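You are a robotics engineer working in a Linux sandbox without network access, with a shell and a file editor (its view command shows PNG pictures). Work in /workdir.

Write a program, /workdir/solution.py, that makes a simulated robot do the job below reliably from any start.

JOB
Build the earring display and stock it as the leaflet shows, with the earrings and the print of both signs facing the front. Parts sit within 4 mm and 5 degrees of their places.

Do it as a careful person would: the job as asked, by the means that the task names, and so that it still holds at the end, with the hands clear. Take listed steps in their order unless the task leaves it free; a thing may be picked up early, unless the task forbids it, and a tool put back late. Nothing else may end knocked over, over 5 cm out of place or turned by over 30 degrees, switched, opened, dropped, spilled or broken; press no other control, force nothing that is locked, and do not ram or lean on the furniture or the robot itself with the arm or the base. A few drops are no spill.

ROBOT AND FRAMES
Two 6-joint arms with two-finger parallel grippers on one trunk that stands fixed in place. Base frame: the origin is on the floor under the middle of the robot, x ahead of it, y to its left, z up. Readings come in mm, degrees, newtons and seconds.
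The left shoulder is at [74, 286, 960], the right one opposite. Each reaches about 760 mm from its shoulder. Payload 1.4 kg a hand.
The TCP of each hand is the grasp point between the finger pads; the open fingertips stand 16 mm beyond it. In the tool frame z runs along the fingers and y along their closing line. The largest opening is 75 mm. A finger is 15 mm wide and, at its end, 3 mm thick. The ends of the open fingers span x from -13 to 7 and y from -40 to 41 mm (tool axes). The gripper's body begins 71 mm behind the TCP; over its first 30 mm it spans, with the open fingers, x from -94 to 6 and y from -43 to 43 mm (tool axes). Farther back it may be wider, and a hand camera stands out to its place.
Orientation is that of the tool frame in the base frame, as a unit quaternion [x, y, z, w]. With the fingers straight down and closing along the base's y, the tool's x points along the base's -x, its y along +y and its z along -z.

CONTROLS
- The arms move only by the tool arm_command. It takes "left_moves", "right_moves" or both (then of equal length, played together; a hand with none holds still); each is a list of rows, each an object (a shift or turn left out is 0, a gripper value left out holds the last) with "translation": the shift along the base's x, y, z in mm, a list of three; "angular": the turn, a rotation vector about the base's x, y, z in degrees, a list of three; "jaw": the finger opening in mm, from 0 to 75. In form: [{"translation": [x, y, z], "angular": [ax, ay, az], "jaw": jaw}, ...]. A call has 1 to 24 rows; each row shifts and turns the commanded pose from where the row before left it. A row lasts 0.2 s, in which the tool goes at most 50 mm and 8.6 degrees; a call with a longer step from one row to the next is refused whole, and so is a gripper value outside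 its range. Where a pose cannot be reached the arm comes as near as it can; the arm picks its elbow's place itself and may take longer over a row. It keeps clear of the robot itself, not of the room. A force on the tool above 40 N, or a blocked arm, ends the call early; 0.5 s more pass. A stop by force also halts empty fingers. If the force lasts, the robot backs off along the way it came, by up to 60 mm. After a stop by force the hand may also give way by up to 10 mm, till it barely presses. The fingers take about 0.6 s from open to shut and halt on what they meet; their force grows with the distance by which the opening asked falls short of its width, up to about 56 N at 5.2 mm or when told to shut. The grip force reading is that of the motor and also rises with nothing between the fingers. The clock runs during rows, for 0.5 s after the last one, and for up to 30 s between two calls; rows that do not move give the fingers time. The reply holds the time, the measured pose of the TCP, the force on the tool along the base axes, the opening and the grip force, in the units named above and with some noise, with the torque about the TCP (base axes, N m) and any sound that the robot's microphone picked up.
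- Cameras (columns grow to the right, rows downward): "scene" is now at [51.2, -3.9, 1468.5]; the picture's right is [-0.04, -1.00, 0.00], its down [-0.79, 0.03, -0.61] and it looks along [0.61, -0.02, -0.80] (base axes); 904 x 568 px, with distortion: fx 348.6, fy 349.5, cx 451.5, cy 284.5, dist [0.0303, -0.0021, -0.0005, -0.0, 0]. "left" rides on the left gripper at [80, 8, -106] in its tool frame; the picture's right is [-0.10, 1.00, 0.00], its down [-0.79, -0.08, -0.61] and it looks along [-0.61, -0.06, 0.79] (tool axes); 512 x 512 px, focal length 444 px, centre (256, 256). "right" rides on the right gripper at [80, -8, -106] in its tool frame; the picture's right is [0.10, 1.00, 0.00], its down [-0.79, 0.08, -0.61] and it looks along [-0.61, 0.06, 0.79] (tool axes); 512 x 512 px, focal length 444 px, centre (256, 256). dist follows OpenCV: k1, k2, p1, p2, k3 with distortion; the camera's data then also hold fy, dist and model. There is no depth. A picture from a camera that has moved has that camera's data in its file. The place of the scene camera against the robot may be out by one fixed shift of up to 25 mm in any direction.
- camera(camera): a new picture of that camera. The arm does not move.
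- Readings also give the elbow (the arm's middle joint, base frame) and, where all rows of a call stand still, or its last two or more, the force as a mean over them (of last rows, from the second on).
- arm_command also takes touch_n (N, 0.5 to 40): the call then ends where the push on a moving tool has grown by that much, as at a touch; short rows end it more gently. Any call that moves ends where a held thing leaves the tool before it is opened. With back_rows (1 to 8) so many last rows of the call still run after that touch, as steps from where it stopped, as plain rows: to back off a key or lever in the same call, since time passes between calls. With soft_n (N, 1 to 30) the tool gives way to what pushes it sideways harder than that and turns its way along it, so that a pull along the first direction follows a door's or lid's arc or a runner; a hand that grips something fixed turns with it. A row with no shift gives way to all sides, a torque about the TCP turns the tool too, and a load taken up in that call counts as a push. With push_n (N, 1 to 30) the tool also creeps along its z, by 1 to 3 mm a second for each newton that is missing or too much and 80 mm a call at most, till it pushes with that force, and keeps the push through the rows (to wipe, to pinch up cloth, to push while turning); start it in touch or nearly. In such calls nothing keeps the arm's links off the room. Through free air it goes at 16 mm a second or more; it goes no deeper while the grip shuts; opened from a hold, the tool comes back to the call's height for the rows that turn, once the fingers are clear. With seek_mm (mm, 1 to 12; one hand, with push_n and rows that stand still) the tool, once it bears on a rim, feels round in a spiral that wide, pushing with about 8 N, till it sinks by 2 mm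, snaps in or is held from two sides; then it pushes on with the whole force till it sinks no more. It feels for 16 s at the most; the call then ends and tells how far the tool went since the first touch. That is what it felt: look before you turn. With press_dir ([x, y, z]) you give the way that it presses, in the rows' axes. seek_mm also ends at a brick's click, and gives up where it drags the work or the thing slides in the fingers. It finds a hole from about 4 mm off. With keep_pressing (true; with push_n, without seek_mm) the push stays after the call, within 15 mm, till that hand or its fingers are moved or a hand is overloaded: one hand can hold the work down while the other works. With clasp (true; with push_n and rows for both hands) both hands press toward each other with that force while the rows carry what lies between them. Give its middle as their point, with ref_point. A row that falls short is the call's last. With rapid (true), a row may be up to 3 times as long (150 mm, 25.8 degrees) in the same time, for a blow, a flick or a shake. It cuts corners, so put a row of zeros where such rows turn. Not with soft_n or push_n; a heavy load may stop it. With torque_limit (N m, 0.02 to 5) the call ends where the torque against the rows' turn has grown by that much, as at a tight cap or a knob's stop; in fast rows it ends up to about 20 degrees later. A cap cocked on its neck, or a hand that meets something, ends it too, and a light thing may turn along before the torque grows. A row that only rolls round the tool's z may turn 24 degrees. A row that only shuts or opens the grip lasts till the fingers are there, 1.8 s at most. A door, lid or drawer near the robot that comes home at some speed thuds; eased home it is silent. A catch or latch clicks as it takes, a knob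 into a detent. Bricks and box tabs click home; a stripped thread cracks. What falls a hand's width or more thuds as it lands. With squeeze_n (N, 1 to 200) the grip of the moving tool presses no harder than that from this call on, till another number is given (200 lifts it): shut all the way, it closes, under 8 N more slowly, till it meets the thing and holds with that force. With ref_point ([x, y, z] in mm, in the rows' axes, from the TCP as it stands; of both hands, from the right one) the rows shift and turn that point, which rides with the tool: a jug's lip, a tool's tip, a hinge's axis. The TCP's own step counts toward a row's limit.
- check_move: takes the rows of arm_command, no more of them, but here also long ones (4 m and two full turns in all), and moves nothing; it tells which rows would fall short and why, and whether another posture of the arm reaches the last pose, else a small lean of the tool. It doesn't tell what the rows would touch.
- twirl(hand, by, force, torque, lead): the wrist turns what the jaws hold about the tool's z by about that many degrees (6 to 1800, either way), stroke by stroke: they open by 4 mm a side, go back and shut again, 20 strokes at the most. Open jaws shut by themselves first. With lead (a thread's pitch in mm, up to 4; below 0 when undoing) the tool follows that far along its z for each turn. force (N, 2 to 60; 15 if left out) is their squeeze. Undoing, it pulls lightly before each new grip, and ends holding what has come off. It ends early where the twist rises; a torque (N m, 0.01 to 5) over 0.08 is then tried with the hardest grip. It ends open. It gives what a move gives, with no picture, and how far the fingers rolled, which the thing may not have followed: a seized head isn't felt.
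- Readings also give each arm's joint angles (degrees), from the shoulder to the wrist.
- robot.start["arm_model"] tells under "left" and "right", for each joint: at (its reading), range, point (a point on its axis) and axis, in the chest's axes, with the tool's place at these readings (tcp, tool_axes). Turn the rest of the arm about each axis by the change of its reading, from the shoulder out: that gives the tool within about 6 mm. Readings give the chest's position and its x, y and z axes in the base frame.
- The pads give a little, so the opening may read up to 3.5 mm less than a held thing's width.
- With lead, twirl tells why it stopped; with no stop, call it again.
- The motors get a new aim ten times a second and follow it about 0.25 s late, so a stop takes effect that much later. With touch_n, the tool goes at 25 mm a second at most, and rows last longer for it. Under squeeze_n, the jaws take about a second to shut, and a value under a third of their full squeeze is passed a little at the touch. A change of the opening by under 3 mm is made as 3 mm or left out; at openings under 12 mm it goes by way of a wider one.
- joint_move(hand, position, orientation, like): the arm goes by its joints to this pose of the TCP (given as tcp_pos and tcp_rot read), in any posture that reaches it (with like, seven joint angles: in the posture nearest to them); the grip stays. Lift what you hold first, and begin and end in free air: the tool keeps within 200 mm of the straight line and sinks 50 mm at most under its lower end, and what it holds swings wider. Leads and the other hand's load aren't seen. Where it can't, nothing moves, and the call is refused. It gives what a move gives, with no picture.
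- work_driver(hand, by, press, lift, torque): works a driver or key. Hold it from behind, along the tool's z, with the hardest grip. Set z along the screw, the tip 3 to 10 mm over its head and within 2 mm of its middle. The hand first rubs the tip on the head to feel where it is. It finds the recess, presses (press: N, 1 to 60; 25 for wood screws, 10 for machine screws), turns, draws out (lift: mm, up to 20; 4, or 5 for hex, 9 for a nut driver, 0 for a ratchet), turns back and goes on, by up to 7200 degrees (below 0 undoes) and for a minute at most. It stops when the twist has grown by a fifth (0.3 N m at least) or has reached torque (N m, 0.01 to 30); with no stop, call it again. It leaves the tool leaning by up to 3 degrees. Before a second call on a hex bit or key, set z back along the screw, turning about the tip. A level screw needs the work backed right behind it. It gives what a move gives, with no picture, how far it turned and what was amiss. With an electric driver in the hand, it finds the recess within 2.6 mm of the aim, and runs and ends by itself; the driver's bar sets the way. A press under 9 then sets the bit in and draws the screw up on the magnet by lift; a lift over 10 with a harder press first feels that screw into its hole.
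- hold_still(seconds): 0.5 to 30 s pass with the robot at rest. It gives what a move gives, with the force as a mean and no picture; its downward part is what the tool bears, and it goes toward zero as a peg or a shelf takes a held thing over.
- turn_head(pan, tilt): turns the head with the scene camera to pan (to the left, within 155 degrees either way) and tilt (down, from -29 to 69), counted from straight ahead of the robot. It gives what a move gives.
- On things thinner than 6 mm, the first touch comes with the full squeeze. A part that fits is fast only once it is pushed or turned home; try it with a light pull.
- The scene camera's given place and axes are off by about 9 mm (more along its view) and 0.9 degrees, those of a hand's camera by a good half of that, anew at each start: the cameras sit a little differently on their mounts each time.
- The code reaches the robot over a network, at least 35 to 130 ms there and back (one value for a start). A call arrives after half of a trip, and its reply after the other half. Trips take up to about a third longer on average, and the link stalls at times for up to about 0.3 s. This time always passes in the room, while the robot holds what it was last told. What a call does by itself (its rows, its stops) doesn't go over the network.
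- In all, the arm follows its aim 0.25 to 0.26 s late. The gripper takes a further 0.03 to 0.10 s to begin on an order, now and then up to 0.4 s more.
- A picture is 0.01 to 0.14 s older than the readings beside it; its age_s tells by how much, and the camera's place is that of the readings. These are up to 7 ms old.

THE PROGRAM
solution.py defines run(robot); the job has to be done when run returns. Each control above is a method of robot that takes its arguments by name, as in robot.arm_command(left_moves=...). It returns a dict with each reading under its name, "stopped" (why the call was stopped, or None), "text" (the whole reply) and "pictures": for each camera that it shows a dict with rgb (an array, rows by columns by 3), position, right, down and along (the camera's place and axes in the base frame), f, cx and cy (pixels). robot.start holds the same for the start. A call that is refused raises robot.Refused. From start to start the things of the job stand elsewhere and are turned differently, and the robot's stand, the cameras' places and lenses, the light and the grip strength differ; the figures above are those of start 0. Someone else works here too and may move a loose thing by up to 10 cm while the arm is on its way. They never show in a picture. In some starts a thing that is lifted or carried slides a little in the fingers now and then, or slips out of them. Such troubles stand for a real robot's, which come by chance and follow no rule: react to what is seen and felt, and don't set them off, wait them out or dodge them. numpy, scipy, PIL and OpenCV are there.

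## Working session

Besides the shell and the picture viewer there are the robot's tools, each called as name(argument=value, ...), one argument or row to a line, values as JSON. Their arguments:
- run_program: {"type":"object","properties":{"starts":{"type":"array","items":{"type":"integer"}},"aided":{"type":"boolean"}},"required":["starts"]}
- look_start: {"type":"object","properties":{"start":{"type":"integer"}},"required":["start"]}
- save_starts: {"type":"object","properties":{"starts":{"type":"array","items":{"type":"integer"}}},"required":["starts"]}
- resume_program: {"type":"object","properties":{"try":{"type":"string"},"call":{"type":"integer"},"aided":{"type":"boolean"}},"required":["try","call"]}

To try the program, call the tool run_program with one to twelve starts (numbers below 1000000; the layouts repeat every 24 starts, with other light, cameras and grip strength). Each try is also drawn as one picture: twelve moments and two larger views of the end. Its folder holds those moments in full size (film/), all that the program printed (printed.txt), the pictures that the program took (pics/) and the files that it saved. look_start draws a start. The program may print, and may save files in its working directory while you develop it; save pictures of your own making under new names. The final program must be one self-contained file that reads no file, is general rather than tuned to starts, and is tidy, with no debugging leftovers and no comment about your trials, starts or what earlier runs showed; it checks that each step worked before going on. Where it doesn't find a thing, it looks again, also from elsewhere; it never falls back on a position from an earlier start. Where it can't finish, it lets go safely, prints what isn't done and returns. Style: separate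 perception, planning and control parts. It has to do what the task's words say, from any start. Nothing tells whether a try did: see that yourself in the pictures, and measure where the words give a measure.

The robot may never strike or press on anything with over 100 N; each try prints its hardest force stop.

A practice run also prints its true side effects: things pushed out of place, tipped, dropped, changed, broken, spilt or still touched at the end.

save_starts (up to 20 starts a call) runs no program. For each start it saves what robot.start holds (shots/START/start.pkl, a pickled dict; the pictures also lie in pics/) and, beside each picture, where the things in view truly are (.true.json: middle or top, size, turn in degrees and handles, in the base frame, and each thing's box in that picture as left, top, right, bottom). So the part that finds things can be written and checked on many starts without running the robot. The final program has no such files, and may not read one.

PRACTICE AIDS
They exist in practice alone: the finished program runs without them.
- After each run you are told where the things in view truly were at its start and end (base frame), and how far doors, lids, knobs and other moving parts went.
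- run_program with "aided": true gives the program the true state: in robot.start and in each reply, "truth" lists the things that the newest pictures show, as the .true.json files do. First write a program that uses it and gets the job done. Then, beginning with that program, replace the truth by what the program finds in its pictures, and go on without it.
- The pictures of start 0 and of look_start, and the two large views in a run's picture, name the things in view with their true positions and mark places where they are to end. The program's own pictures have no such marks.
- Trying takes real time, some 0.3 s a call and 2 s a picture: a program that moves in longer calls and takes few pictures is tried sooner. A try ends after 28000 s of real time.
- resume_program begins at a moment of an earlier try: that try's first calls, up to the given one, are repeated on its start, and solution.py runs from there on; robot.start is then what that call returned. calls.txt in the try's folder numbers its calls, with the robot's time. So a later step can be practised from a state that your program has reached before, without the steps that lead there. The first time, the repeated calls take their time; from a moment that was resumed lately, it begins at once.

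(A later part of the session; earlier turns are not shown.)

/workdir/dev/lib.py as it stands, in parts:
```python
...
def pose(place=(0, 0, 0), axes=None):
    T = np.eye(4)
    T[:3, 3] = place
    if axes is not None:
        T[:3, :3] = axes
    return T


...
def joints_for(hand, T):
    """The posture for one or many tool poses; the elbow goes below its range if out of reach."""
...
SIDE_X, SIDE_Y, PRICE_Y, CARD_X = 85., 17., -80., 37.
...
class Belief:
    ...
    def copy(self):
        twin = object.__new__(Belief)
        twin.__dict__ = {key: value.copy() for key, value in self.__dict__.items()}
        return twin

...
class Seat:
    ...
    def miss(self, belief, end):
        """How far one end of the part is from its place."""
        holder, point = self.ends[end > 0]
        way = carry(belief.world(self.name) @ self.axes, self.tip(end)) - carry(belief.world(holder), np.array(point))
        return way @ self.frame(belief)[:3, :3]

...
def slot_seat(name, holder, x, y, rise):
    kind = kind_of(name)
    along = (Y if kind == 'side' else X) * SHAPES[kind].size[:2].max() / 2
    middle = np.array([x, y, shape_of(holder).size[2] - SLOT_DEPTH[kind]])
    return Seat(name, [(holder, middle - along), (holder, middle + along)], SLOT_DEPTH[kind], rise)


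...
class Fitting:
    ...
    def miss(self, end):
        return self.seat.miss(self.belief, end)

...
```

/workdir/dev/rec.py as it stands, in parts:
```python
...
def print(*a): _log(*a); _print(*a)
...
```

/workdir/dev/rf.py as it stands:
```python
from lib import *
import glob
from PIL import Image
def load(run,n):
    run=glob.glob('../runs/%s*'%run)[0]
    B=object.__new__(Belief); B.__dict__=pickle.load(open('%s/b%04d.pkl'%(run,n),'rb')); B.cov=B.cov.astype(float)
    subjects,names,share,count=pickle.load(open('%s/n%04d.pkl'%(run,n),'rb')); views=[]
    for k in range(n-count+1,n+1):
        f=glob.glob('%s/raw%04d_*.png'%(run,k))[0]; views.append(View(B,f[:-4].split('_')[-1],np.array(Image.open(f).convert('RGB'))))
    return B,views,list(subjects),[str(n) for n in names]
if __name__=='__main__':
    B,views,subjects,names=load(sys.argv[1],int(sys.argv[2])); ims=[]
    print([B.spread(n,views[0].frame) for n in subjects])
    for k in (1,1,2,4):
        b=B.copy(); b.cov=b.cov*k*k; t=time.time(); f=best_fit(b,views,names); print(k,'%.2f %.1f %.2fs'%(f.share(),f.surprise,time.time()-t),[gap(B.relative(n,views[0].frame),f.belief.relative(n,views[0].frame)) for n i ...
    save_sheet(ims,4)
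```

```bash
cd /workdir/dev; cat > q9.py <<'E'
from rf import *
run,h,nb,name,holder,way=sys.argv[1],sys.argv[2],int(sys.argv[3]),sys.argv[4],sys.argv[5],int(sys.argv[6])
L=pickle.load(open('/workdir/runs/%s/log.pkl'%run,'rb')); B=load(run,nb)[0]; seat=slot_seat(name,holder,way*CARD_X,0,11); C=None
def show(q,t):
    b=B.copy(); b.read[h]=q; b.lost_motion[h]*=0; print(t,seat.miss(b,1).round(1),seat.miss(b,-1).round(1),q.round(1))
for n,nm,kw,r in L:
    if 'time' not in r: continue
    T=pose(r[h+'_tcp_pos'],Rotation.from_quat(r[h+'_tcp_rot']).as_matrix())
    if C is None: C=T.copy()
    rows=kw.get(h+'_moves',[])
    if n==nb+1: show(B.read[h],'now ')
    for x in rows:
        C[:3,3]+=x.get('translation',0); C[:3,:3]=Rotation.from_rotvec(x.get('angular',[0,0,0]),degrees=True).as_matrix()@C[:3,:3]
        if n==nb+1: show(joints_for(h,C),'cmd ')
    if n==nb+1: show(joints_for(h,T),'end '); break
    if r['stopped'] and rows: C=T.copy()
E
python3 q9.py 036_start24 right 422 'card 1' "$(python3 -c "
from rf import *
B=load('036_start24',422)[0]; print(B.parent['card 2'])")" -1; python3 q9.py 036_start24 right 387 'card 2' "$(python3 -c "
from rf import *
B=load('036_start24',422)[0]; print(B.parent['card 2'])")" 1
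```

```text
now  [-5.3  0.5  1. ] [-3.7  0.3 14.1] [ 31.8  34.   73.1  40.3  30.5 -41. ]
cmd  [4.6 3.  1.8] [ 6.   4.5 14.1] [ 31.2  32.8  74.6  39.8  29.2 -40.2]
cmd  [9.9 4.1 1.8] [11.3  6.4 13.7] [ 30.8  32.6  74.8  40.1  28.7 -39.9]
cmd  [15.3  5.2  1.9] [16.6  8.3 13.2] [ 30.4  32.3  75.1  40.4  28.1 -39.6]
cmd  [20.7  6.3  2. ] [21.9 10.2 12.8] [ 30.1  32.1  75.3  40.7  27.6 -39.4]
cmd  [16.6  0.9 -9.4] [17.4  4.2 -0.6] [ 31.3  34.8  72.9  42.7  26.6 -39.4]
cmd  [16.8  0.9 -9.2] [17.4  4.2 -1.6] [ 31.7  35.7  71.1  44.3  25.6 -39.3]
cmd  [16.9  0.9 -9. ] [17.4  4.2 -2.5] [ 32.2  36.6  69.4  45.8  24.6 -39.3]
cmd  [ 18.1   2.1 -10.2] [18.4  5.4 -5. ] [ 32.5  37.6  67.7  47.2  23.3 -39.3]
cmd  [ 19.1   3.4 -11.4] [19.4  6.7 -7.4] [ 32.9  38.7  65.9  48.6  22.1 -39.4]
cmd  [ 20.1   4.6 -12.5] [20.3  7.9 -9.8] [ 33.3  39.9  64.1  50.   20.9 -39.4]
cmd  [ 17.7   0.9 -12.8] [ 17.8   4.  -11.2] [ 34.   41.2  61.7  52.1  20.4 -39.1]
cmd  [ 15.2  -2.8 -13.1] [ 15.3   0.1 -12.5] [ 34.7  42.6  59.2  54.2  19.9 -38.7]
cmd  [ 12.7  -6.5 -13.4] [ 12.8  -3.7 -13.8] [ 35.4  44.1  56.6  56.4  19.4 -38.3]
cmd  [  7.4  -5.4 -13.6] [  7.5  -3.2 -14.5] [ 36.   45.9  53.5  57.9  18.8 -38.3]
cmd  [  1.9  -4.4 -13.8] [  1.9  -2.6 -15.3] [ 36.7  47.8  50.1  59.5  18.2 -38.2]
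end  [-6.3  0.2  6.9] [-6.3  1.5  8.6] [ 36.4  45.8  49.3  59.2  19.9 -38.6]
now  [-5.7 -0.4  2. ] [-4.1 -0.3 14.9] [ 26.3  30.1  76.   50.9  26.4 -50.6]
cmd  [-0.8  2.2  6.6] [ 0.8  2.5 19.7] [ 25.7  29.2  76.5  50.8  26.3 -51. ]
cmd  [4.6 3.1 6.7] [ 6.1  3.6 19.5] [ 25.2  28.8  77.   50.9  25.9 -51.2]
cmd  [10.   3.9  6.9] [11.4  4.8 19.3] [ 24.8  28.4  77.4  51.   25.5 -51.5]
cmd  [15.3  4.8  7.1] [16.6  5.9 19. ] [ 24.4  28.   77.9  51.1  25.1 -51.7]
cmd  [15.7  0.  -4.1] [16.5  1.5  5.1] [ 25.6  30.5  76.3  52.7  23.1 -50.8]
cmd  [15.8 -0.  -3.9] [16.5  1.5  4.2] [ 26.1  31.2  75.   53.8  22.  -50.5]
cmd  [15.9 -0.  -3.8] [16.4  1.4  3.3] [ 26.6  32.   73.6  54.9  21.  -50.2]
cmd  [16.7  1.1 -4.6] [17.   2.5  1.3] [ 27.1  32.8  72.4  55.8  19.7 -50. ]
cmd  [17.3  2.3 -5.3] [17.6  3.6 -0.7] [ 27.6  33.7  71.   56.7  18.5 -49.9]
cmd  [17.9  3.4 -6.1] [18.1  4.7 -2.7] [ 28.1  34.7  69.7  57.6  17.3 -49.7]
cmd  [15.5 -0.1 -6.6] [15.6  1.1 -4.2] [ 28.8  35.8  68.   59.1  16.7 -49.1]
cmd  [13.  -3.7 -7.1] [13.1 -2.5 -5.7] [ 29.6  36.9  66.3  60.7  16.2 -48.5]
cmd  [10.6 -7.2 -7.7] [10.6 -6.1 -7.2] [ 30.3  38.1  64.5  62.2  15.7 -47.9]
cmd  [ 4.4 -6.  -8.2] [ 4.4 -5.5 -8. ] [ 31.1  39.4  62.4  63.   15.2 -47.7]
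cmd  [-1.9 -4.9 -8.8] [-1.9 -4.8 -9. ] [ 31.9  40.9  60.1  63.9  14.7 -47.4]
end  [-2.6 -0.4 -0.3] [-2.6 -0.1  0.8] [ 31.6  38.9  61.6  62.3  14.9 -47.5]
```

```bash
cd /workdir/dev; wc -l src/*; cat src/h_skills.py
```

```text
   120 src/a_geometry.py
   319 src/b_models.py
   200 src/c_belief.py
   292 src/d_vision.py
   182 src/e_survey.py
   279 src/f_planning.py
   142 src/f_seats.py
   191 src/f_workplace.py
   198 src/g_control.py
   488 src/h_skills.py
   166 src/i_sliding.py
   207 src/j_job.py
  2784 total
# ======================================================================================
# Control: looking, picking and fitting
# ======================================================================================


class Hands:
    """The two arms at work: one handles a part while the other one's camera watches."""

    def __init__(self, rig):
        self.rig, self.belief, self.arms = rig, rig.belief, rig.arms
        self.fence, self.views, self.filled, self.origin = None, [], [], {}

    def space(self, hand, **options):
        return Space(self.belief, hand, self.fence, **options)

    def park(self, hand):
        arm = self.arms[hand]
        if travel(arm.joints, PARKED[hand]) > 40:
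            arm.follow(route(self.space(hand), arm.joints, PARKED[hand], arm.opening))

    def go(self, hand, q, jaw=None):
        """Takes an arm to a posture, to stand there with a given opening; the other arm makes way if need be."""
        arm = self.arms[hand]
        if jaw is not None and jaw < arm.jaw:
            self.back_out(hand)
            arm.set_jaw(jaw, squeeze=15)
        if self.space(hand).room_to_other_arm(q[None], arm.opening)[0] < 25:
            self.park(OTHER[hand])
        try:
            path = route(self.space(hand), arm.joints, q, arm.opening)
        except NoWay:
            self.park(OTHER[hand])
            path = route(self.space(hand), arm.joints, q, arm.opening)
        arm.follow(path)
        if jaw not in (None, arm.jaw):
            arm.set_jaw(jaw)

    def look(self, cameras, *subjects, plausible=lambda belief: True, least=.35):
        """Corrects the belief by a picture from each camera, if they show the subjects about where expected."""
        names = list(dict.fromkeys(name for subject in subjects for name in steady_family(self.belief, subject)))
        self.views = views = [self.rig.view(hand) for hand in cameras]
        fit = best_fit(self.belief, views, names, [*cameras, *subjects], plausible)
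        good = fit.share() > least and all(fit.share(name) > .25 for name in subjects if fit.expected.get(name, 0) > 10)
        self.note(views, fit, subjects, good) #D
        if good:
            self.belief.adopt(fit.belief)
        return good

    def close_on(self, name, hand, grip):
        """Brings the open jaws round a thing, guided by the hand's camera, and shuts them."""
        arm, belief = self.arms[hand], self.belief
        tool = as_gripped(belief, name) @ grip
        jaw = choose_jaw(self.space(hand, ignore=[name], alone=True), thickness_of(name), tool)
        self.go(hand, arm.posture_for(tool @ shift(z=-STAND_OFF)), jaw)
        for _ in range(3):
            belief.loosen(belief.family(name)[0], lying(2, .8))
            for stand_off in (STAND_OFF - 8, 0):
                if belief.parent[name] in SHELVES:
                    self.lean_of(hand, name)
                if not self.look([hand], name):
                    raise Setback(f'the {name} is not where it was')
                tool = as_gripped(belief, name) @ grip @ shift(z=-stand_off)
                arm.glide(tool)
                if gap(tool, belief.world(hand))[2] > -9:
                    arm.settle(tool, tool @ shift(z=8), np.array([1.5, 1.2, 1.2, 1, 1, 1]), 3)
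            self.look([hand], name)
            self.say('close', jaw, gap(grip, belief.relative(hand, name))) #D
            if gap(grip, belief.relative(hand, name))[2] > -4 and self.grips(hand, name):
                return
            self.withdraw(hand, jaw)
        raise Setback(f'the fingers do not get round the {name}')

    def grips(self, hand, name):
        """Shuts the jaws and tells whether the thing is between them."""
        self.arms[hand].set_jaw(0)
        return max(.5, thickness_of(name) - 2.5) < self.arms[hand].opening < thickness_of(name) + 1.5

    def pick(self, name, hand, grip, lift=LIFT):
        arm, belief = self.arms[hand], self.belief
        self.close_on(name, hand, grip)
        self.origin[name] = belief.parent[name], belief.local[name]
        self.take_in_hand(name, hand)
        arm.relax()
        goal = belief.world(name)[2, 3] + lift
        while (short := goal - belief.world(name)[2, 3]) > 9:
            arm.glide(shift(z=min(short, lift)) @ belief.world(hand), 5, free=False)
            self.find_in_hand(name, hand)
            self.say('held', arm.opening, gap(grip, belief.relative(hand, name))) #D
            goal -= 3

    def find_in_hand(self, name, hand):
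        """Sees how a thing sits between the fingers; it may have slid down a long way."""
        belief = self.belief
        held, down = belief.local[name], -belief.world(name)[2, :3]
        for slide in (0, 10, 20):
            belief.local[name] = held @ pose(slide * down)
            belief.allow_slide(name, 1 + slide / 5)
            if self.look([hand], name, least=.48):
                return
        belief.local[name] = held
        if not self.look([hand], name):
            raise Setback(f'the {name} is not in the hand')

    def take_in_hand(self, name, hand):
        """The closing pads have centred the thing and turned it parallel to themselves."""
        belief = self.belief
        across = X if kind_of(name) == 'side' else Y
        local = belief.relative(name, hand)
        normal = local[:3, :3] @ across
        local = turn(np.cross(normal, Y) * np.sign(normal[1]), 1 / RAD) @ local
        local = shift(y=-local[1, 3]) @ local
        belief.put(name, hand, local, np.zeros(6))
        belief.loosen(name, np.r_[1.2 - 1.05 * across, .2 + across], inverse(local)[:3, 3])

    def watch(self, hand, seat, tools):
        """Brings the other hand's camera to where it tells most about the part over its seat."""
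        watcher, postures = self.arms[OTHER[hand]], self.arms[hand].posture_for(np.array(tools))
        names = [seat.name] + steady_family(self.belief, 'base')
        later = self.belief.copy()
        later.opening[watcher.hand] = WIDE_OPEN
        later.set_joints(hand, later.as_read(hand, postures[-1]))
        later.strain(hand, later.world(seat.name)[:3, 3])
        unsettle_display(later, self.filled, 1.5)
        later = foresee(later, hand, postures[-1], names)[0]
        space = Space(later, watcher.hand, self.fence)
        for q in postures[:-1]:
            space.avoid_other_arm(q)
        for q in ranked_views(space, seat.frame(later)[:3, 3] + Z * seat.depth, names, seat.concern)[:4]:
            with contextlib.suppress(NoWay):
                watcher.follow(route(self.space(watcher.hand), watcher.joints, q, watcher.opening))
                if watcher.jaw != WIDE_OPEN:
                    watcher.set_jaw(WIDE_OPEN)
                return
        raise Setback(f'no view of the place for the {seat.name}')

    def let_go(self, name, hand, parent):
        self.arms[hand].relax()
        self.belief.hand_over(name, parent)
        self.withdraw(hand, thickness_of(name) + JAW_PLAY)

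    def withdraw(self, hand, jaw):
        arm = self.arms[hand]
        if jaw != arm.jaw:
            arm.set_jaw(jaw)
        arm.glide(way_out(self.space(hand), self.belief.world(hand), jaw), free=False)

    def check_hold(self, hand):
        """A shelf that has left the fingers is to be sought all over the table, another part in its old slot."""
        for name in self.belief.riders(hand):
            if not self.grips(hand, name):
                print(f'The {name} has slipped out of the hand.')
                self.say('LOST', name, self.belief.world(name)[:3, 3]) #D
                if kind_of(name) == 'shelf':
                    del self.belief.parent[name]
                else:
                    self.belief.put(name, *self.origin[name], 2 * play_in_rest(name))

    def back_out(self, hand):
        """Takes a hand clear of whatever it is near; empty jaws open first."""
        arm, belief = self.arms[hand], self.belief
        for _ in range(2):
            if self.space(hand, alone=True).clearance(arm.joints[None], 0)[0] > 9:
                return
            if belief.riders(hand):
                return arm.glide(shift(z=35) @ belief.world(hand), 4, free=False)
            self.withdraw(hand, arm.jaw)

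    def set_down(self, name, hand, parent, place):
        """Lowers the held thing gently to a place on the table or in a rest, and lets go."""
        arm, belief = self.arms[hand], self.belief

        def tool(height):
            return shift(z=height) @ belief.world(parent) @ place @ inverse(belief.local[name])

        self.go(hand, arm.posture_for(tool(30)))
        if parent != 'table':
            self.look([hand], name, parent)
            arm.settle(tool(18), tool(18) @ belief.local[name], np.array([1, .5, 2, 1, 1, 1]))
        arm.glide(tool(8), free=parent == 'table')
        arm.bear([tool(height) for height in (6, 4, 2, 0, 0, 0)], -np.outer((0, 0, 0, 1, 2, 2), Z),
                 belief.world(name)[:3, 3])
        self.let_go(name, hand, parent)
        if parent == 'table':
            belief.put(name, 'table', flat(belief.spot(name)), lying(4, 2))
        self.look([hand], name)

    def put_back(self):
        """Returns whatever the hands hold to where they took it from."""
        for hand in HANDS:
            for name in self.belief.riders(hand):
                self.set_down(name, hand, *self.origin[name])

    def draw_back(self):
        """Takes both arms out of the work and out of the scene camera's view.  They keep the parts that they carry."""
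        for hand, arm in self.arms.items():
            self.check_hold(hand)
            if arm.jaw == 0 and not self.belief.riders(hand):
                arm.set_jaw(arm.opening + JAW_PLAY)
            self.back_out(hand)
        for hand in HANDS:
            self.park(hand)

    def visit(self, hand, target, names, concern, belief=None, **distances):
        """Takes a hand's camera to a telling view of things."""
        space = Space(belief or self.belief, hand, self.fence, alone=True)
        for q in ranked_views(space, target, names, concern, **distances)[:4]:
            with contextlib.suppress(NoWay):
                return self.go(hand, q)
        raise Setback(f'no view of the {names[0]} is in reach')

    def lean_of(self, hand, card):
        """Takes a picture of a card on the display and tells how it leans."""
        if not self.look([hand], self.belief.parent[card]):
            raise Setback(f'the {self.belief.parent[card]} is not where it was')
        lean = card_lean(self.belief, self.views, card)
        self.say('      lean', card, lean, self.truth(card)) #D
        return lean


def steady_family(belief, name):
    """A thing's family without the other cards on the display, which may lean any way."""
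    return [other for other in belief.family(name) if other == name or belief.parent[other] not in SHELVES]


def unsettle_display(belief, filled, sway):
    """Allows for the play of the parts in the filled seats, and for the frame swaying sideways by so many degrees."""
    together = {}
    for name in ['base'] + belief.riders('base'):
        belief.loosen(name, SHIFTINESS[kind_of(name)])
        if kind_of(name) == 'side':
            together[name] = np.r_[0, 0, 0, Y * sway]
            belief.loosen(name, together[name] / 3)
        elif kind_of(name) in ('shelf', 'header'):
            together[name] = np.r_[X * sway * RAD * belief.local[name][2, 3], 0, 0, 0]
    belief.loosen_together(together)
    for seat in filled:
        if seat.kind != 'card':
            seat.stages()[-1].bind(belief)


PRESS = 2.5
LEAN_LIMIT = .085


class Fitting:
    """Feels a held part into its seat, one end after the other, under the eyes of both hands' cameras."""

    def __init__(self, hands, hand, seat):
        self.hands, self.belief, self.hand, self.arm, self.seat = hands, hands.belief, hand, hands.arms[hand], seat
        self.force = np.zeros(3)

    def tool_for(self, part):
        return self.seat.placed(self.belief, part) @ inverse(self.belief.local[self.seat.name])

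    def miss(self, end):
        return self.seat.miss(self.belief, end)

    def caught(self, end):
        return self.seat.caught(self.belief, end)

    def seated(self, allowed=2.5):
        return max(self.miss(end)[2] for end in (-1, 1)) < allowed

    def inspect(self, sway=1.5):
        seat, belief = self.seat, self.belief
        unsettle_display(belief, self.hands.filled, sway if seat.bridges or seat.kind == 'card' else 0)
        belief.allow_slip(seat.name, 1 if self.force.any() else .2)
        seen = self.hands.look(HANDS, seat.name, *seat.holders, plausible=seat.possible)
        self.hands.say('   ', tag_of(), self.miss(seat.end), self.miss(-seat.end), gap(np.eye(4), seat.part(belief))[3:], 'lean', np.array([gap(np.eye(4), belief.local[n])[4] for n in belief.riders('base') if kind_of(n) == 'side'])) #D
        if not seen:
            raise Setback(f'the {seat.name} is not seen over its place')

    def steer(self, end, *stages):
        """Takes the part through stages of (rows, pose, force at one end), all in the seat's axes, and looks."""
        seat, belief = self.seat, self.belief
        part, parts, forces = seat.part(belief), [], []
        for rows, next_part, next_force in stages:
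            parts += list(between(part, next_part, rows))
            forces += list(np.linspace(self.force, next_force, rows + 1)[1:])
            part, self.force = next_part, next_force
        point = carry(belief.world(seat.name) @ seat.axes, seat.tip(end))
        self.arm.bear([self.tool_for(part) for part in parts], forces @ seat.frame(belief)[:3, :3].T, point)
        self.inspect()

    def run(self):
        seat, hands = self.seat, self.hands
        if not seat.holds(self.belief):
            hands.go(self.hand, self.arm.posture_for(self.tool_for(seat.approach(25))))
        hands.watch(self.hand, seat, [self.tool_for(part) for part in (seat.approach(25), np.eye(4), seat.approach(0))])
        self.belief.allow_slip(seat.name, 3)
        self.belief.allow_slide(seat.name, 3)
        self.inspect(sway=.3)
        try:
            for self.seat in seat.stages():
                self.enter()
            if seat.bridges:
                self.straighten()
        except Slipped:
            if not seat.holds(self.belief):
                raise
            self.belief.allow_slide(seat.name, 6)
        hands.let_go(seat.name, self.hand, seat.parent)
        self.verify()
        hands.filled.append(seat)

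    def enter(self):
        seat = self.seat
        first, second = seat.end, -seat.end
        tried = {first: 0, second: 0}
        for presses in range(4):
            while not seat.holds(self.belief):
                end = second if self.caught(first) else first
                if tried[end] == 6:
                    self.draw_out()
                    raise Setback(f'the {seat.name} does not catch')
                if end == first or seat.bridges:
                    self.catch(end, tried[end])
                else:
                    self.level()
                tried[end] += 1
            if not self.seated():
                self.press_home(3 + presses)
            if self.seated():
                return
        self.draw_out()
        raise Setback(f'the {seat.name} does not go home')

    def draw_out(self):
        """Lifts the part level out of its seat, so that it takes nothing along."""
        self.arm.glide(self.tool_for(shift(z=self.seat.depth + 8)), 2, free=False)

    def verify(self):
        """Looks at the part once the hand has let go of it."""
        seat, belief, hands = self.seat, self.belief, self.hands
        if seat.kind == 'shelf':
            belief.local[seat.name] = belief.local[seat.name] @ turn(X, -seat.tilt(belief)[0])
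        for _ in range(2):
            belief.loosen(seat.name, [.5, .5, 1, 1, 1, .3])
            unsettle_display(belief, hands.filled, 1.5)
            if seat.kind == 'card' and hands.look(HANDS, seat.parent):
                if card_lean(belief, hands.views, seat.name) is not None:
                    hands.say('    DONE', hands.truth(seat.name)) #D
                    return
            seen = hands.look(HANDS, seat.name, plausible=seat.possible)
            hands.say('    DONE', self.miss(seat.end), self.miss(-seat.end), gap(np.eye(4), seat.part(belief))[3:], frame_lean(belief), hands.truth(seat.name)) #D
            if seen and self.seated(3.5) and (seat.kind != 'header' or abs(frame_lean(belief)) < 1.1):
                return
        raise Setback(f'the {seat.name} does not sit right')

    def catch(self, end, attempt):
        """Sets one end down by its place and sweeps it across until it drops in."""
        seat, feels, leads = self.seat, self.seat.feels, end == self.seat.end
        sway = min(LEAN_LIMIT * (seat.ends[0][1][2] + seat.depth), 11) * X * feels
        landing, hover, other_height = seat.landing(seat.end), seat.hover, seat.depth / 2 - 1
        if attempt and not leads:
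            # The end that is in would jam if it lay much lower than this one.
            landing, hover, other_height = landing * ((1, -.5)[attempt % 2], .6, 0), 4, other_height + 2.5

        def at(place, height):
            place = seat.home(self.belief, end) + place + Z * (seat.depth + height)
            return seat.slanted(end, place, *(place[1:] + (0, seat.rise) if leads else (0, other_height)), seat.roll)

        if attempt:
            self.arm.glide(self.tool_for(at(self.miss(end) * (1, 1, 0), hover)), 3, free=False)
        self.force = 0 * Z
        self.arm.glide(self.tool_for(at(landing, hover)), 4, free=leads)
        self.inspect()
        self.steer(end, (3, at(landing, 0), 0 * Z), (3, at(landing, -1), -PRESS * Z))
        for effort in (2, 3, 3.5)[:3 if leads else 2]:
            miss = self.miss(end)
            if self.caught(end) or np.abs(miss * feels).max() > 6:
                break
            way, goal = -np.sign(miss) * feels, miss * (1 - feels) * X * (not seat.bridges)
            self.steer(end, (7, at(goal + way * (1 + sway), -1), effort * way / length(way) - PRESS * Z),
                       (4, at(goal, -1), -PRESS * Z))

    def level(self):
        """With one corner in the slot: sinks it, slides it to the slot's end and lowers the other corner."""
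        seat, end = self.seat, self.seat.end

        def at(x, z, share):
            return seat.slanted(end, np.array([x * end, 0, z]), 0, z + share * max(seat.rise, seat.depth + 4))

        self.steer(end, (3, at(-6, 3, .9), Y - Z), (3, at(-5, 1, 1), -Y - Z), (2, at(-4, 1, 1), -Z))
        along, height = 2.5 * end * X, self.miss(end)[2].clip(0, 3) + 1.5
        self.steer(end, (4, at(1.5, height, 1), along), (3, at(1.5, height, .75), along),
                   (3, at(1.5, 1, .5), along - Z + .7 * Y), (3, at(1, 0, .2), .7 * along - Z - .7 * Y),
                   (2, at(0, 0, 0), -2 * Z))

    def press_home(self, force):
        """With both ends caught: lowers the part level, shaking it a little."""
        height = self.seat.part(self.belief)[2, 3]
        self.steer(0, (3, shift(z=height * .8), 0 * Z), (3, shift(z=height * .3), X + Y - force / 2 * Z),
                   (3, shift(), -X - Y - force * Z), (2, shift(), -force * Z))

    def straighten(self):
        """Brings the display's frame upright by the part in the hand."""
        seat, belief = self.seat, self.belief
        for _ in range(4):
            lean = frame_lean(belief)
            off = lean * RAD * (seat.frame(belief)[2, 3] - belief.world('base')[2, 3])
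            if abs(lean) < .7 or seat.kind == 'shelf' and (abs(lean) < 1.2 or abs(off) < 2):
                return
            self.steer(0, (4, shift(x=-off) @ seat.part(belief), 0 * Z))


LEAN_ALLOWED = 4.1


class Righting:
    """Stands a leaning card up between two fingers, slowly and with no touch on the display.

    A card leans as far as its foot lets it.  Tipped right back, its foot slides to the front of the
    slot; brought forward from there, it comes to rest upright against the slot's front wall.
    """

    def __init__(self, hands, card, hand, fork):
        self.hands, self.belief, self.card, self.hand, self.fork = hands, hands.belief, card, hand, fork
        self.arm, self.slant = hands.arms[hand], FORK_DEPTH * abs(fork[2, 1])

    def place(self):
        return self.belief.world(self.belief.parent[self.card]) @ upright(self.belief, self.card)

    def lean(self):
        return self.hands.lean_of(self.hand, self.card)

    def offset(self):
        """How far behind the upright card's top the middle between the fingers lies."""
        top = SHAPES['card'].size[2] - FORK_DEPTH / 2
        return carry(inverse(self.place()) @ self.belief.world(self.hand) @ inverse(self.fork), top * Z)[1]

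    def forced(self, way):
        """The least lean to one side that the opposite finger forces; at the top, a millimetre makes a degree."""
        return way * self.offset() - (self.arm.opening - self.slant - thickness_of(self.card)) / 2

    def set_gap(self, width):
        self.arm.set_jaw(width + self.slant, squeeze=5)

    def creep(self, back):
        self.arm.creep(back * self.place()[:3, 1])

    def straddle(self):
        above = shift(z=STAND_OFF) @ self.place() @ self.fork
        self.hands.go(self.hand, self.arm.posture_for(above), FORK_OPEN + self.slant)
        unsettle_display(self.belief, self.hands.filled, .5)
        for height in (FORK_DEPTH + 7, 0):
            self.lean()
            tool = shift(z=height) @ self.place() @ self.fork
            self.arm.glide(tool, 4)
            self.arm.settle(tool, tool @ shift(z=TIP), np.array([5, 1.5, 2.5, 3, 3, 2]), 4)
            self.arm.relax()

    def close_in(self, lean):
        """Narrows the fingers round the card's top without touching it."""
        for _ in range(4):
            miss = -.88 * lean - self.offset()
            if abs(miss) < .5:
                break
            self.creep(miss)
            lean = self.lean() or lean
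        self.set_gap(FORK_NARROW)

    def push(self, way, goal, blind_goal):
        """Pushes the card's top to the back (1) or the front (-1) until it leans to that side by the goal."""
        for _ in range(14):
            lean = self.lean()
            self.hands.say('      pushed', self.forced(way)) #D
            if self.forced(way) > blind_goal if lean is None else max(self.forced(way), -way * lean) > goal:
                return
            self.creep(way * np.clip(goal - 3.5 - self.forced(way), 1, 3.5))

    def run(self):
        self.straddle()
        for attempt in range(3):
            lean = self.lean()
            if lean is not None and abs(lean) < LEAN_ALLOWED or lean is None and attempt:
                break
            self.close_in(lean or 0)
            self.push(1, 4.5, 3.2)
            self.push(-1, -1 + .5 * attempt, -1 + .5 * attempt)
            self.hands.rig.wait(2.5)
            self.set_gap(FORK_OPEN)
            self.hands.say('      open') #D
        self.arm.glide(shift(z=STAND_OFF) @ self.belief.world(self.hand), 4)


def frame_lean(belief):
    return np.mean([gap(np.eye(4), belief.local[name])[4] for name in SIDES if belief.parent[name] == 'base'])
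```

```bash
cd /workdir/dev; cat src/g_control.py; cat src/f_workplace.py
```

```text
# ======================================================================================
# Control: the arms
# ======================================================================================

JOINT_STIFFNESS = np.array([80, 80, 80, 20, 10, 10.]) * 1000 * RAD
FRICTION_LEAD = np.array([.3, .75, .55, .45, .3, .35])
WEIGHT_LEAD = np.array([0, -.25, .1, .05, 0, 0])


def friction_scale(hand, q):
    """The shoulder's friction grows with the weight that it bears."""
    return np.array([1, .33 + 1.55 * max(sag(hand, q)[1], .1), 1, 1, 1, 1])


class Arm:
    """One soft arm.  Each joint trails its aim by a dead band, which is learnt and led."""

    def __init__(self, rig, hand):
        self.rig, self.hand, self.belief = rig, hand, rig.belief
        self.command, self.sure = rig.tool_reading[hand], True
        self.lead = {way: WEIGHT_LEAD + way * FRICTION_LEAD for way in (1, -1)}
        self.way, self.turning_point = np.zeros(6), self.belief.read[hand]
        self.jaw = WIDE_OPEN

    @property
    def joints(self):
        return self.belief.true_joints(self.hand)

    @property
    def frame(self):
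        """The tool's pose by the joint model alone; goals for the tool are given in these terms."""
        return tool_pose(self.hand, self.joints)

    @property
    def opening(self):
        return self.belief.opening[self.hand]

    def posture_for(self, tool):
        return joints_for(self.hand, tool @ inverse(self.belief.local[self.hand]))

    def aims(self, postures, lead):
        """Motor aims that bring the joints through these true postures."""
        middle, half = (self.lead[1] + self.lead[-1]) / 2, (self.lead[1] - self.lead[-1]) / 2
        aims = []
        for wanted in self.belief.as_read(self.hand, np.array(postures)):
            turned = np.abs(wanted - self.turning_point) > .08
            self.way = np.where(turned, np.sign(wanted - self.turning_point), self.way)
            self.turning_point = np.where(turned, wanted - .07 * self.way, self.turning_point)
            aims.append(wanted + (middle + self.way * lead * (half + BACKLASH)) * friction_scale(self.hand, wanted))
        return np.array(aims)

    def send(self, aims):
        rows = []
        for aim in aims:
            aim = within_limits(self.hand, aim, JOINT_LOW - (1, 1, 4, 1, 1, 1), JOINT_HIGH + 1)
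            target = tool_pose(self.hand, aim)
            way = target[:3, 3] - self.command[:3, 3]
            angle = Rotation.from_matrix(target[:3, :3] @ self.command[:3, :3].T).as_rotvec(degrees=True)
            parts = int(max(length(way) / 49, length(angle) / 8.5)) + 1
            rows += [{'translation': (way / parts).tolist(), 'angular': (angle / parts).tolist()}] * parts
            self.command = target
        self.rig.run(self.hand, rows)

    def move(self, postures, free=True):
        before = self.belief.read[self.hand]
        self.send(self.aims(postures, 1))
        if free and self.sure:
            self.learn_lead(before)
        elif free:
            q = self.belief.read[self.hand]
            lead = np.where(self.way > 0, self.lead[1], self.lead[-1]) * friction_scale(self.hand, q)
            self.command, self.sure = tool_pose(self.hand, q + lead), True

    def bear(self, tools, loads, point):
        """Moves through tool poses in touch with something, exerting loads (force, torque) at a point of the tool."""
        postures = self.posture_for(np.array(tools))
        points = carry(np.array(tools) @ inverse(self.belief.world(self.hand)), point[None])[:, 0]
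        torques = [leverage(self.hand, q, at)[:, :len(load)] @ load for q, at, load in zip(postures, points, loads)]
        aims, pull = self.aims(postures, 1), torques / JOINT_STIFFNESS
        for _ in range(5):
            pull[room_to_body(self.hand, aims + pull, self.opening) < 8] *= .8
        self.send(aims + pull)
        self.belief.strain(self.hand, points[-1])

    def learn_lead(self, before):
        q = self.belief.read[self.hand]
        trail = (joints_for(self.hand, self.command) - q) / friction_scale(self.hand, q)
        for way in (1, -1):
            surprise = np.clip(trail - self.lead[way], -.8, .8)
            telling = (self.way == way) & ((way * (q - before) > .15) | (way * surprise > 0))
            self.lead[way] = self.lead[way] + .6 * surprise * telling
            self.lead[-way] = self.lead[-way] + .25 * surprise * telling * (way * (q - before) > .15)
        middle = (self.lead[1] + self.lead[-1]) / 2
        half = np.clip((self.lead[1] - self.lead[-1]) / 2, .1, 2 * FRICTION_LEAD)
        self.lead = {1: middle + half, -1: middle - half}

    def follow(self, path, pace=38.):
        """Goes through the postures of a route, easing into each."""
        postures, q = [], self.joints
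        for goal in path:
            places = tool_pose(self.hand, np.linspace(q, goal, 9))
            steps = [gap(a, b) for a, b in zip(places, places[1:])]
            count = int(8 * max(max(length(s[:3]) / pace, length(s[3:]) / (pace / 5.4)) for s in steps)) + 1
            share = np.r_[.4, np.ones(count - 1), .45, .15].cumsum()
            postures += [q + (goal - q) * s for s in share / share[-1]]
            q = goal
        self.move(postures)

    def glide(self, tool, pace=6., **how):
        """Moves the tool in a straight line."""
        here = self.belief.world(self.hand)
        change = gap(here, tool)
        steps = int(max(length(change[:3]) / pace, length(change[3:]) / (pace / 3))) + 1
        self.move(self.posture_for(between(here, tool, steps)), **how)

    def settle(self, tool, point, allowed, tries=6):
        """Closes in on a tool pose until the error at a point is within what is allowed, in that point's axes."""
        for attempt in range(tries + 1):
            now = self.belief.world(self.hand)
            held = inverse(tool) @ point
            error = gap(now @ held, point) / allowed
            if np.abs(error).max() < 1 or attempt == tries:
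                return np.abs(error).max()
            J = transfer(self.belief.local[self.hand] @ held) @ jacobian(self.hand, self.joints) / np.c_[allowed]
            wanted = error - np.clip(error, -.3, .3) * (np.abs(error) < .6)
            step = np.linalg.solve(J.T @ J + np.eye(6) * .6, J.T @ wanted)
            self.turning_point = self.belief.read[self.hand]
            self.move([self.joints + step])

    def creep(self, way):
        """Moves the fingertips slowly sideways by the roll joint alone: it has the shortest lever and jerks least."""
        lever = leverage(self.hand, self.joints, carry(self.frame, TIP * Z))[5, :3] @ way * RAD
        shares = np.linspace(0, 1, int(length(way) / .6) + 3)[1:]
        self.send(joints_for(self.hand, self.command) + np.outer(shares, np.eye(6)[5]) * (way @ way) / lever)
        self.turning_point = self.belief.read[self.hand]

    def relax(self):
        """Takes the motors' pull off whatever the hand touches."""
        self.send(self.aims([self.joints], 0))
        self.way, self.turning_point = np.zeros(6), self.belief.read[self.hand]

    def set_jaw(self, jaw, squeeze=200):
        self.jaw = jaw
        self.rig.run(self.hand, [{'jaw': float(min(jaw, WIDE_OPEN))}], squeeze_n=squeeze)

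    def start_over(self, sure):
        """A stop sets the command to the reading.  After rows that fell short, that is only a first guess."""
        self.command, self.sure = self.rig.tool_reading[self.hand], sure
        self.way, self.turning_point = np.zeros(6), self.belief.read[self.hand]


class Rig:
    """The link to the robot: sends rows, takes in readings and pictures."""

    def __init__(self, robot):
        self.robot, self.belief = robot, Belief()
        self.tool_reading = {}
        self.take(robot.start)
        self.arms = {hand: Arm(self, hand) for hand in HANDS}

    def take(self, reply):
        for hand in HANDS:
            angles, sign = reply[f'{hand}_joint angles'], SIGN[hand]
            q = (np.delete(angles, 2) - (0, 0, 0, 0, 90, 0)) * (-sign, 1, 1, 1, sign, -sign)
            T = pose(reply[f'{hand}_tcp_pos'], Rotation.from_quat(reply[f'{hand}_tcp_rot']).as_matrix())
            # The tool's place is read more finely than the joints.
            q = q + np.linalg.pinv(jacobian(hand, q)[:3], 1e-2) @ gap(tool_pose(hand, q), T)[:3]
            self.belief.set_joints(hand, q)
            self.belief.opening[hand] = reply[f'{hand}_opening']
            self.tool_reading[hand] = T

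    def run(self, hand, rows, **options):
        for first in range(0, len(rows), 24):
            try:
                reply = self.robot.arm_command(**{f'{hand}_moves': rows[first:first + 24]}, **options)
            except self.robot.Refused as refusal:
                self.arms[hand].start_over(sure=False)
                raise Setback(f'a move was refused ({refusal})') from refusal
            self.take(reply)
            if reply['stopped'] or 'out of reach' in reply['text']:
                self.arms[hand].start_over(sure=bool(reply['stopped']))
                why = reply['stopped'] or 'a pose is out of reach'
                raise (Blocked if 'blocked' in why else Slipped if 'left the tool' in why else Setback)(why)

    def park_both(self):
        """Takes the arms from where they start, high over the table, out of the scene camera's view."""
        for hand in HANDS:
            self.arms[hand].follow([PARKED[hand]])

    def wait(self, seconds):
        self.take(self.robot.hold_still(seconds=seconds))

    def scene(self, pan, tilt):
        self.robot.turn_head(pan=pan, tilt=tilt)
        return self.robot.camera(camera='scene')['pictures']['scene']

    def view(self, hand):
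        return View(self.belief, hand, self.robot.camera(camera=hand)['pictures'][hand]['rgb'])
# ======================================================================================
# Planning: bringing the work within reach
# ======================================================================================
# The base, and the signs at the back of the card rest, may come beyond the reach of an upright hand.

FACING = -90.
GYRATION = 130.
STRIDE = np.array([1, 1, GYRATION * RAD])
SIGN_REACH = 480.
PULL_LEAD = 50.
RIM_FROM, RIM_TO, RIM_BITE = SIDE_X + 3.5, 115., 10.


def overhang(bench, name, spots):
    return bench.beyond_front(carry(flat(spots), shape_of(name).footprint())).max(-1)


def nearer_hand(belief, name):
    return min(HANDS, key=lambda hand: length(belief.world(name)[:3, 3] - ROOT[hand]))


def handle_of_rest(belief):
    """The card by which the card rest is drawn near: the one nearest to its middle."""
    cards = [name for name in CARDS if belief.parent[name] == 'card rest']
    return min(cards, key=lambda name: length(belief.local[name][:2, 3]), default=None)


def drawn_spots(belief):
    return np.array([spot_of(belief.world('card rest') @ shift(y=-pull)) for pull in range(0, 166, 15)])


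def choose_drawn_spot(belief, bench, seat):
    """How far to draw the card rest toward the robot for a part at its back to go into its seat."""
    spots = drawn_spots(belief)
    cost = np.arange(len(spots)) / 8 + ((overhang(bench, 'card rest', spots) - 45).clip(0) / 22) ** 2
    cost += (20 - apart('card rest', spots, 'base', belief.spot('base'))).clip(0) ** 2 / 8
    cost += [min(seat.best_grip(belief.moved('card rest', spot), bench.fence)[0], 40 + off)
             for spot, off in zip(spots, length(spots - likely_drawn_spot(belief)) / 10)]
    return spots[cost.argmin()]


def likely_drawn_spot(belief):
    spots, root = drawn_spots(belief), ROOT[nearer_hand(belief, 'card rest')]
    headers = (flat(spots) @ belief.local['header'])[:, :2, 3]
    return spots[np.abs(length(headers - root[:2]) - SIGN_REACH).argmin()]


def choose_workplace(belief, bench, seats):
    """The spot for the base at which every seat is well within the reach of the hand that fetches its part."""
    near = likely_drawn_spot(belief)
    spots = grid(np.arange(355, 481, 15), np.arange(-160, 161, 15), FACING + np.arange(-12, 13, 3))
    gaps = np.min([apart('base', spots, 'card rest', belief.spot('card rest')), apart('base', spots, 'card rest', near),
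                   apart('base', spots, 'side rest', belief.spot('side rest')) - 25], axis=0)
    over = overhang(bench, 'base', spots)
    able = (gaps > 18) & (gaps < 130) & (over < 65)
    if not able.any():
        raise Setback('the table has no room for the base within reach')
    spots, cost = spots[able], ((over + 8).clip(0) / 16)[able] ** 1.5 + ((30 - gaps).clip(0) / 6)[able] ** 2
    plan, stocker = belief.moved('base', spots[cost.argmin()]), nearer_hand(belief, 'card rest')
    for seat in seats:
        if seat.name == handle_of_rest(belief):
            plan = plan.moved('card rest', near)
        hand = stocker if plan.parent[seat.name] == 'card rest' else OTHER[stocker]
        cost = cost + seat_costs(plan, bench.fence, hand, seat, spots)
        plan.put(seat.name, seat.parent, inverse(plan.world(seat.parent)) @ seat.placed(plan), np.zeros(6))
    return spots[cost.argmin()]


def seat_costs(belief, fence, hand, seat, spots):
    """How awkward it is for a hand to fill a seat, for each of many spots of the base."""
    def space_of(name):
        strangers = set(belief.things()) - set(belief.family(name))
        return Space(belief, hand, fence, ignore=strangers | {seat.name}, alone=True)

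    (grips, costs), thickness = grips_for(seat.kind), thickness_of(seat.name)
    if seat.kind != 'shelf':
        costs = awkwardness(space_of(seat.name), thickness, fetching(belief, seat.name, grips), costs / 3)
    display, best = space_of('base'), np.full(len(spots), 9. if seat.kind in ('shelf', 'card') else 60.)
    for seat.end in (-1, 1):
        stages = delivering(seat.goals(belief), grips)
        room = np.min([display.room(*hand_cloud(tools, thickness + play)) for tools, play in stages], axis=0)
        able = np.flatnonzero(np.isfinite(costs) & (room > 4))
        tools = inverse(belief.world('base')) @ np.array([tools[able] for tools, _ in stages])
        slack = display.reach(belief.on_table(spots)[:, None, None] @ tools).min(1)
        best = np.minimum(best, (costs[able] + 40 / (slack - 1).clip(2) + (3 - slack).clip(0)).min(1, initial=99))
    return best


def slide_path(belief, bench, goal):
    """Spots that take the base to its goal, clear of the rests and of most shelves, turning near the robot."""
    start = belief.spot('base')
    others = [name for name in belief.things() if belief.parent[name] == 'table' and name != 'base']
    swing = wrap(goal[2] - start[2])
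    best = None
    for swing in [swing] + [swing - 360 * np.sign(swing)] * int(abs(swing) > 150):
        end = np.r_[goal[:2], start[2] + swing]
        vias, scatter = np.linspace(start, end, 4)[1:3], np.array([50, 50, 10 + abs(swing) / 3])
        for _ in range(6):
            trials = vias + np.r_[np.zeros((1, 2, 3)), RANDOM.normal(0, 1, (120, 2, 3)) * scatter]
            keys = [np.tile(start, (len(trials), 1)), trials[:, 0], trials[:, 1], np.tile(end, (len(trials), 1))]
            paths = np.concatenate([np.linspace(a, b, 12, axis=1)[:, 1:] for a, b in zip(keys, keys[1:])], 1)
            steps = np.diff(paths, axis=1, prepend=keys[0][:, None]) * STRIDE
            bother = 1 + ((overhang(bench, 'base', paths) - 30).clip(0) / 15) ** 2
            cost = (np.abs(steps[..., 2]) * (paths[..., 0] - 490).clip(0) / 40).sum(1)
            for name in others:
                room = apart('base', paths, name, belief.spot(name))
                if kind_of(name) == 'shelf':
                    cost += 12 * (15 - room.min(1)).clip(0, 20)
                else:
                    bother += ((20 - room).clip(0) / 6) ** 2
            cost += (length(steps) * bother).sum(1)
            vias, scatter = trials[cost.argmin()], scatter * .6
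        if best is None or cost.min() < best[0]:
            best = cost.min(), [start, *vias, end]
    return path_through(*best[1])


def path_through(*spots):
    keys = np.array(spots) * STRIDE
    return np.vstack([keys[0]] + [dots(a, b, 8)[1:] for a, b in zip(keys, keys[1:])]) / STRIDE


def stride(spot, goals):
    """The slide from a spot to others, with the turn told as the way that a thing's rim goes."""
    way = goals - spot
    way[..., 2] = wrap(way[..., 2])
    return way * STRIDE


def in_the_way(belief, name, spots, path):
    """How much nearer than it should a shelf lies to the base's path, and to its goal."""
    along = np.min([apart(name, spots, 'base', spot) for spot in path[::-3]], axis=0)
    return np.maximum(10 - along, 22 - apart(name, spots, 'base', path[-1]))


def parking_spots(belief, bench, name, path):
    """Spots on the bare table where a shelf is out of the base's way and easy to pick up again, the best first."""
    yaws = FACING + np.array([0, -15, 15, -30, 30, 70, 90, 110])
    spots = grid(np.arange(300, 621, 10), np.arange(-500, 560, 15), yaws)
    room = bench.room(carry(flat(spots), shape_of(name).footprint(25))).min(-1)
    spots, room = spots[room > 0], room[room > 0]
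    room = np.minimum(room + 12, 12 - in_the_way(belief, name, spots, path))
    for other in belief.things():
        if belief.parent[other] == 'table' and other not in (name, 'base'):
            room = np.minimum(room, apart(name, spots, other, belief.spot(other)) - 6)
    turned = np.abs(wrap(spots[:, 2] - belief.spot(name)[2], 180))
    reach = np.min([((length(spots[:, :2] - ROOT[hand][:2]) - 400).clip(0) / 60) ** 2
                    + 2 * (hand == nearer_hand(belief, 'card rest')) for hand in HANDS], axis=0)
    spots = spots[room > 12][(30 / room.clip(1, 30) + turned / 60 + reach)[room > 12].argsort()]
    return spots[np.unique(np.geomspace(1, len(spots), 40).astype(int)) - 1] if len(spots) else spots


def rim_grips():
    """Tool poses, in the base's axes, with one finger in a long slot and the other one outside."""
    cases = grid((-1, 1), (-52, -26, 0, 26, 52), range(-45, 46, 9), (1, -1))
    grips = np.array([pinch(np.array([way * (RIM_FROM + RIM_TO) / 2, SIDE_Y + along, 20 - RIM_BITE]), tilt, X, flip)
                      for way, along, tilt, flip in cases])
    points, radii = hand_cloud(grips, RIM_TO - RIM_FROM)
    sunk = (points[..., 2] - radii < 23) & (np.abs(points[..., 0]) - radii < RIM_TO - 5)
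    in_slot = (np.abs(points[..., 1] - SIDE_Y) < 66) & (np.abs(points[..., 0]) - radii > RIM_FROM - 6.2)
    return grips[(in_slot | ~sunk).all(1) & ((points[..., 2] - radii).min(1) > 18 - RIM_BITE - 2)]


def pushers():
    """Tool poses, in the card rest's axes, with the back of a finger at the middle of its front face."""
    point = np.array([0, -SHAPES['card rest'].size[1] / 2 - 4.5, 7])
    return np.array([pinch(point, tilt, Y, flip) for tilt in range(-24, 25, 8) for flip in (1, -1)])


def choose_hold(belief, fence, name, holds, opening, path):
    """The hand and hold that can take a thing farthest along its path, and how many spots far."""
    choices = []
    for hand in HANDS:
        space = Space(belief, hand, fence, ignore=[name], alone=True)
        # The motors' aim runs ahead of a hand that pulls, and it too has to keep clear of the robot.
        space.solids.append((ROBOT_BODY, shift(x=-PULL_LEAD * (path[-1, 0] < path[0, 0]))))
        tools = belief.on_table(path)[:, None] @ holds
        postures = joints_for(hand, tools)
        slack = np.minimum.accumulate(np.minimum(space.slack(postures), space.reach(shift(z=35) @ tools)), axis=0)
        counts = (slack > 12).sum(0)
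        last = counts - 1, np.arange(len(holds))
        comfort = np.minimum(slack[last], 25) / 8 + np.minimum(room_to_body(hand, postures[last], opening), 130) / 25
        for k in np.argsort(-counts - comfort)[:60]:
            if counts[k] > 1:
                free = np.minimum.accumulate(space.clearance(postures[:counts[k]:2, k], opening)) > 7
                count = min(counts[k], 2 * free.sum())
                choices.append((count + comfort[k], hand, holds[k], count))
    choices = [choice for choice in choices if choice[3] > 1]
    if not choices:
        raise Setback(f'no hold on the {name} is in reach')
    return max(choices, key=lambda choice: choice[0])[1:]
```

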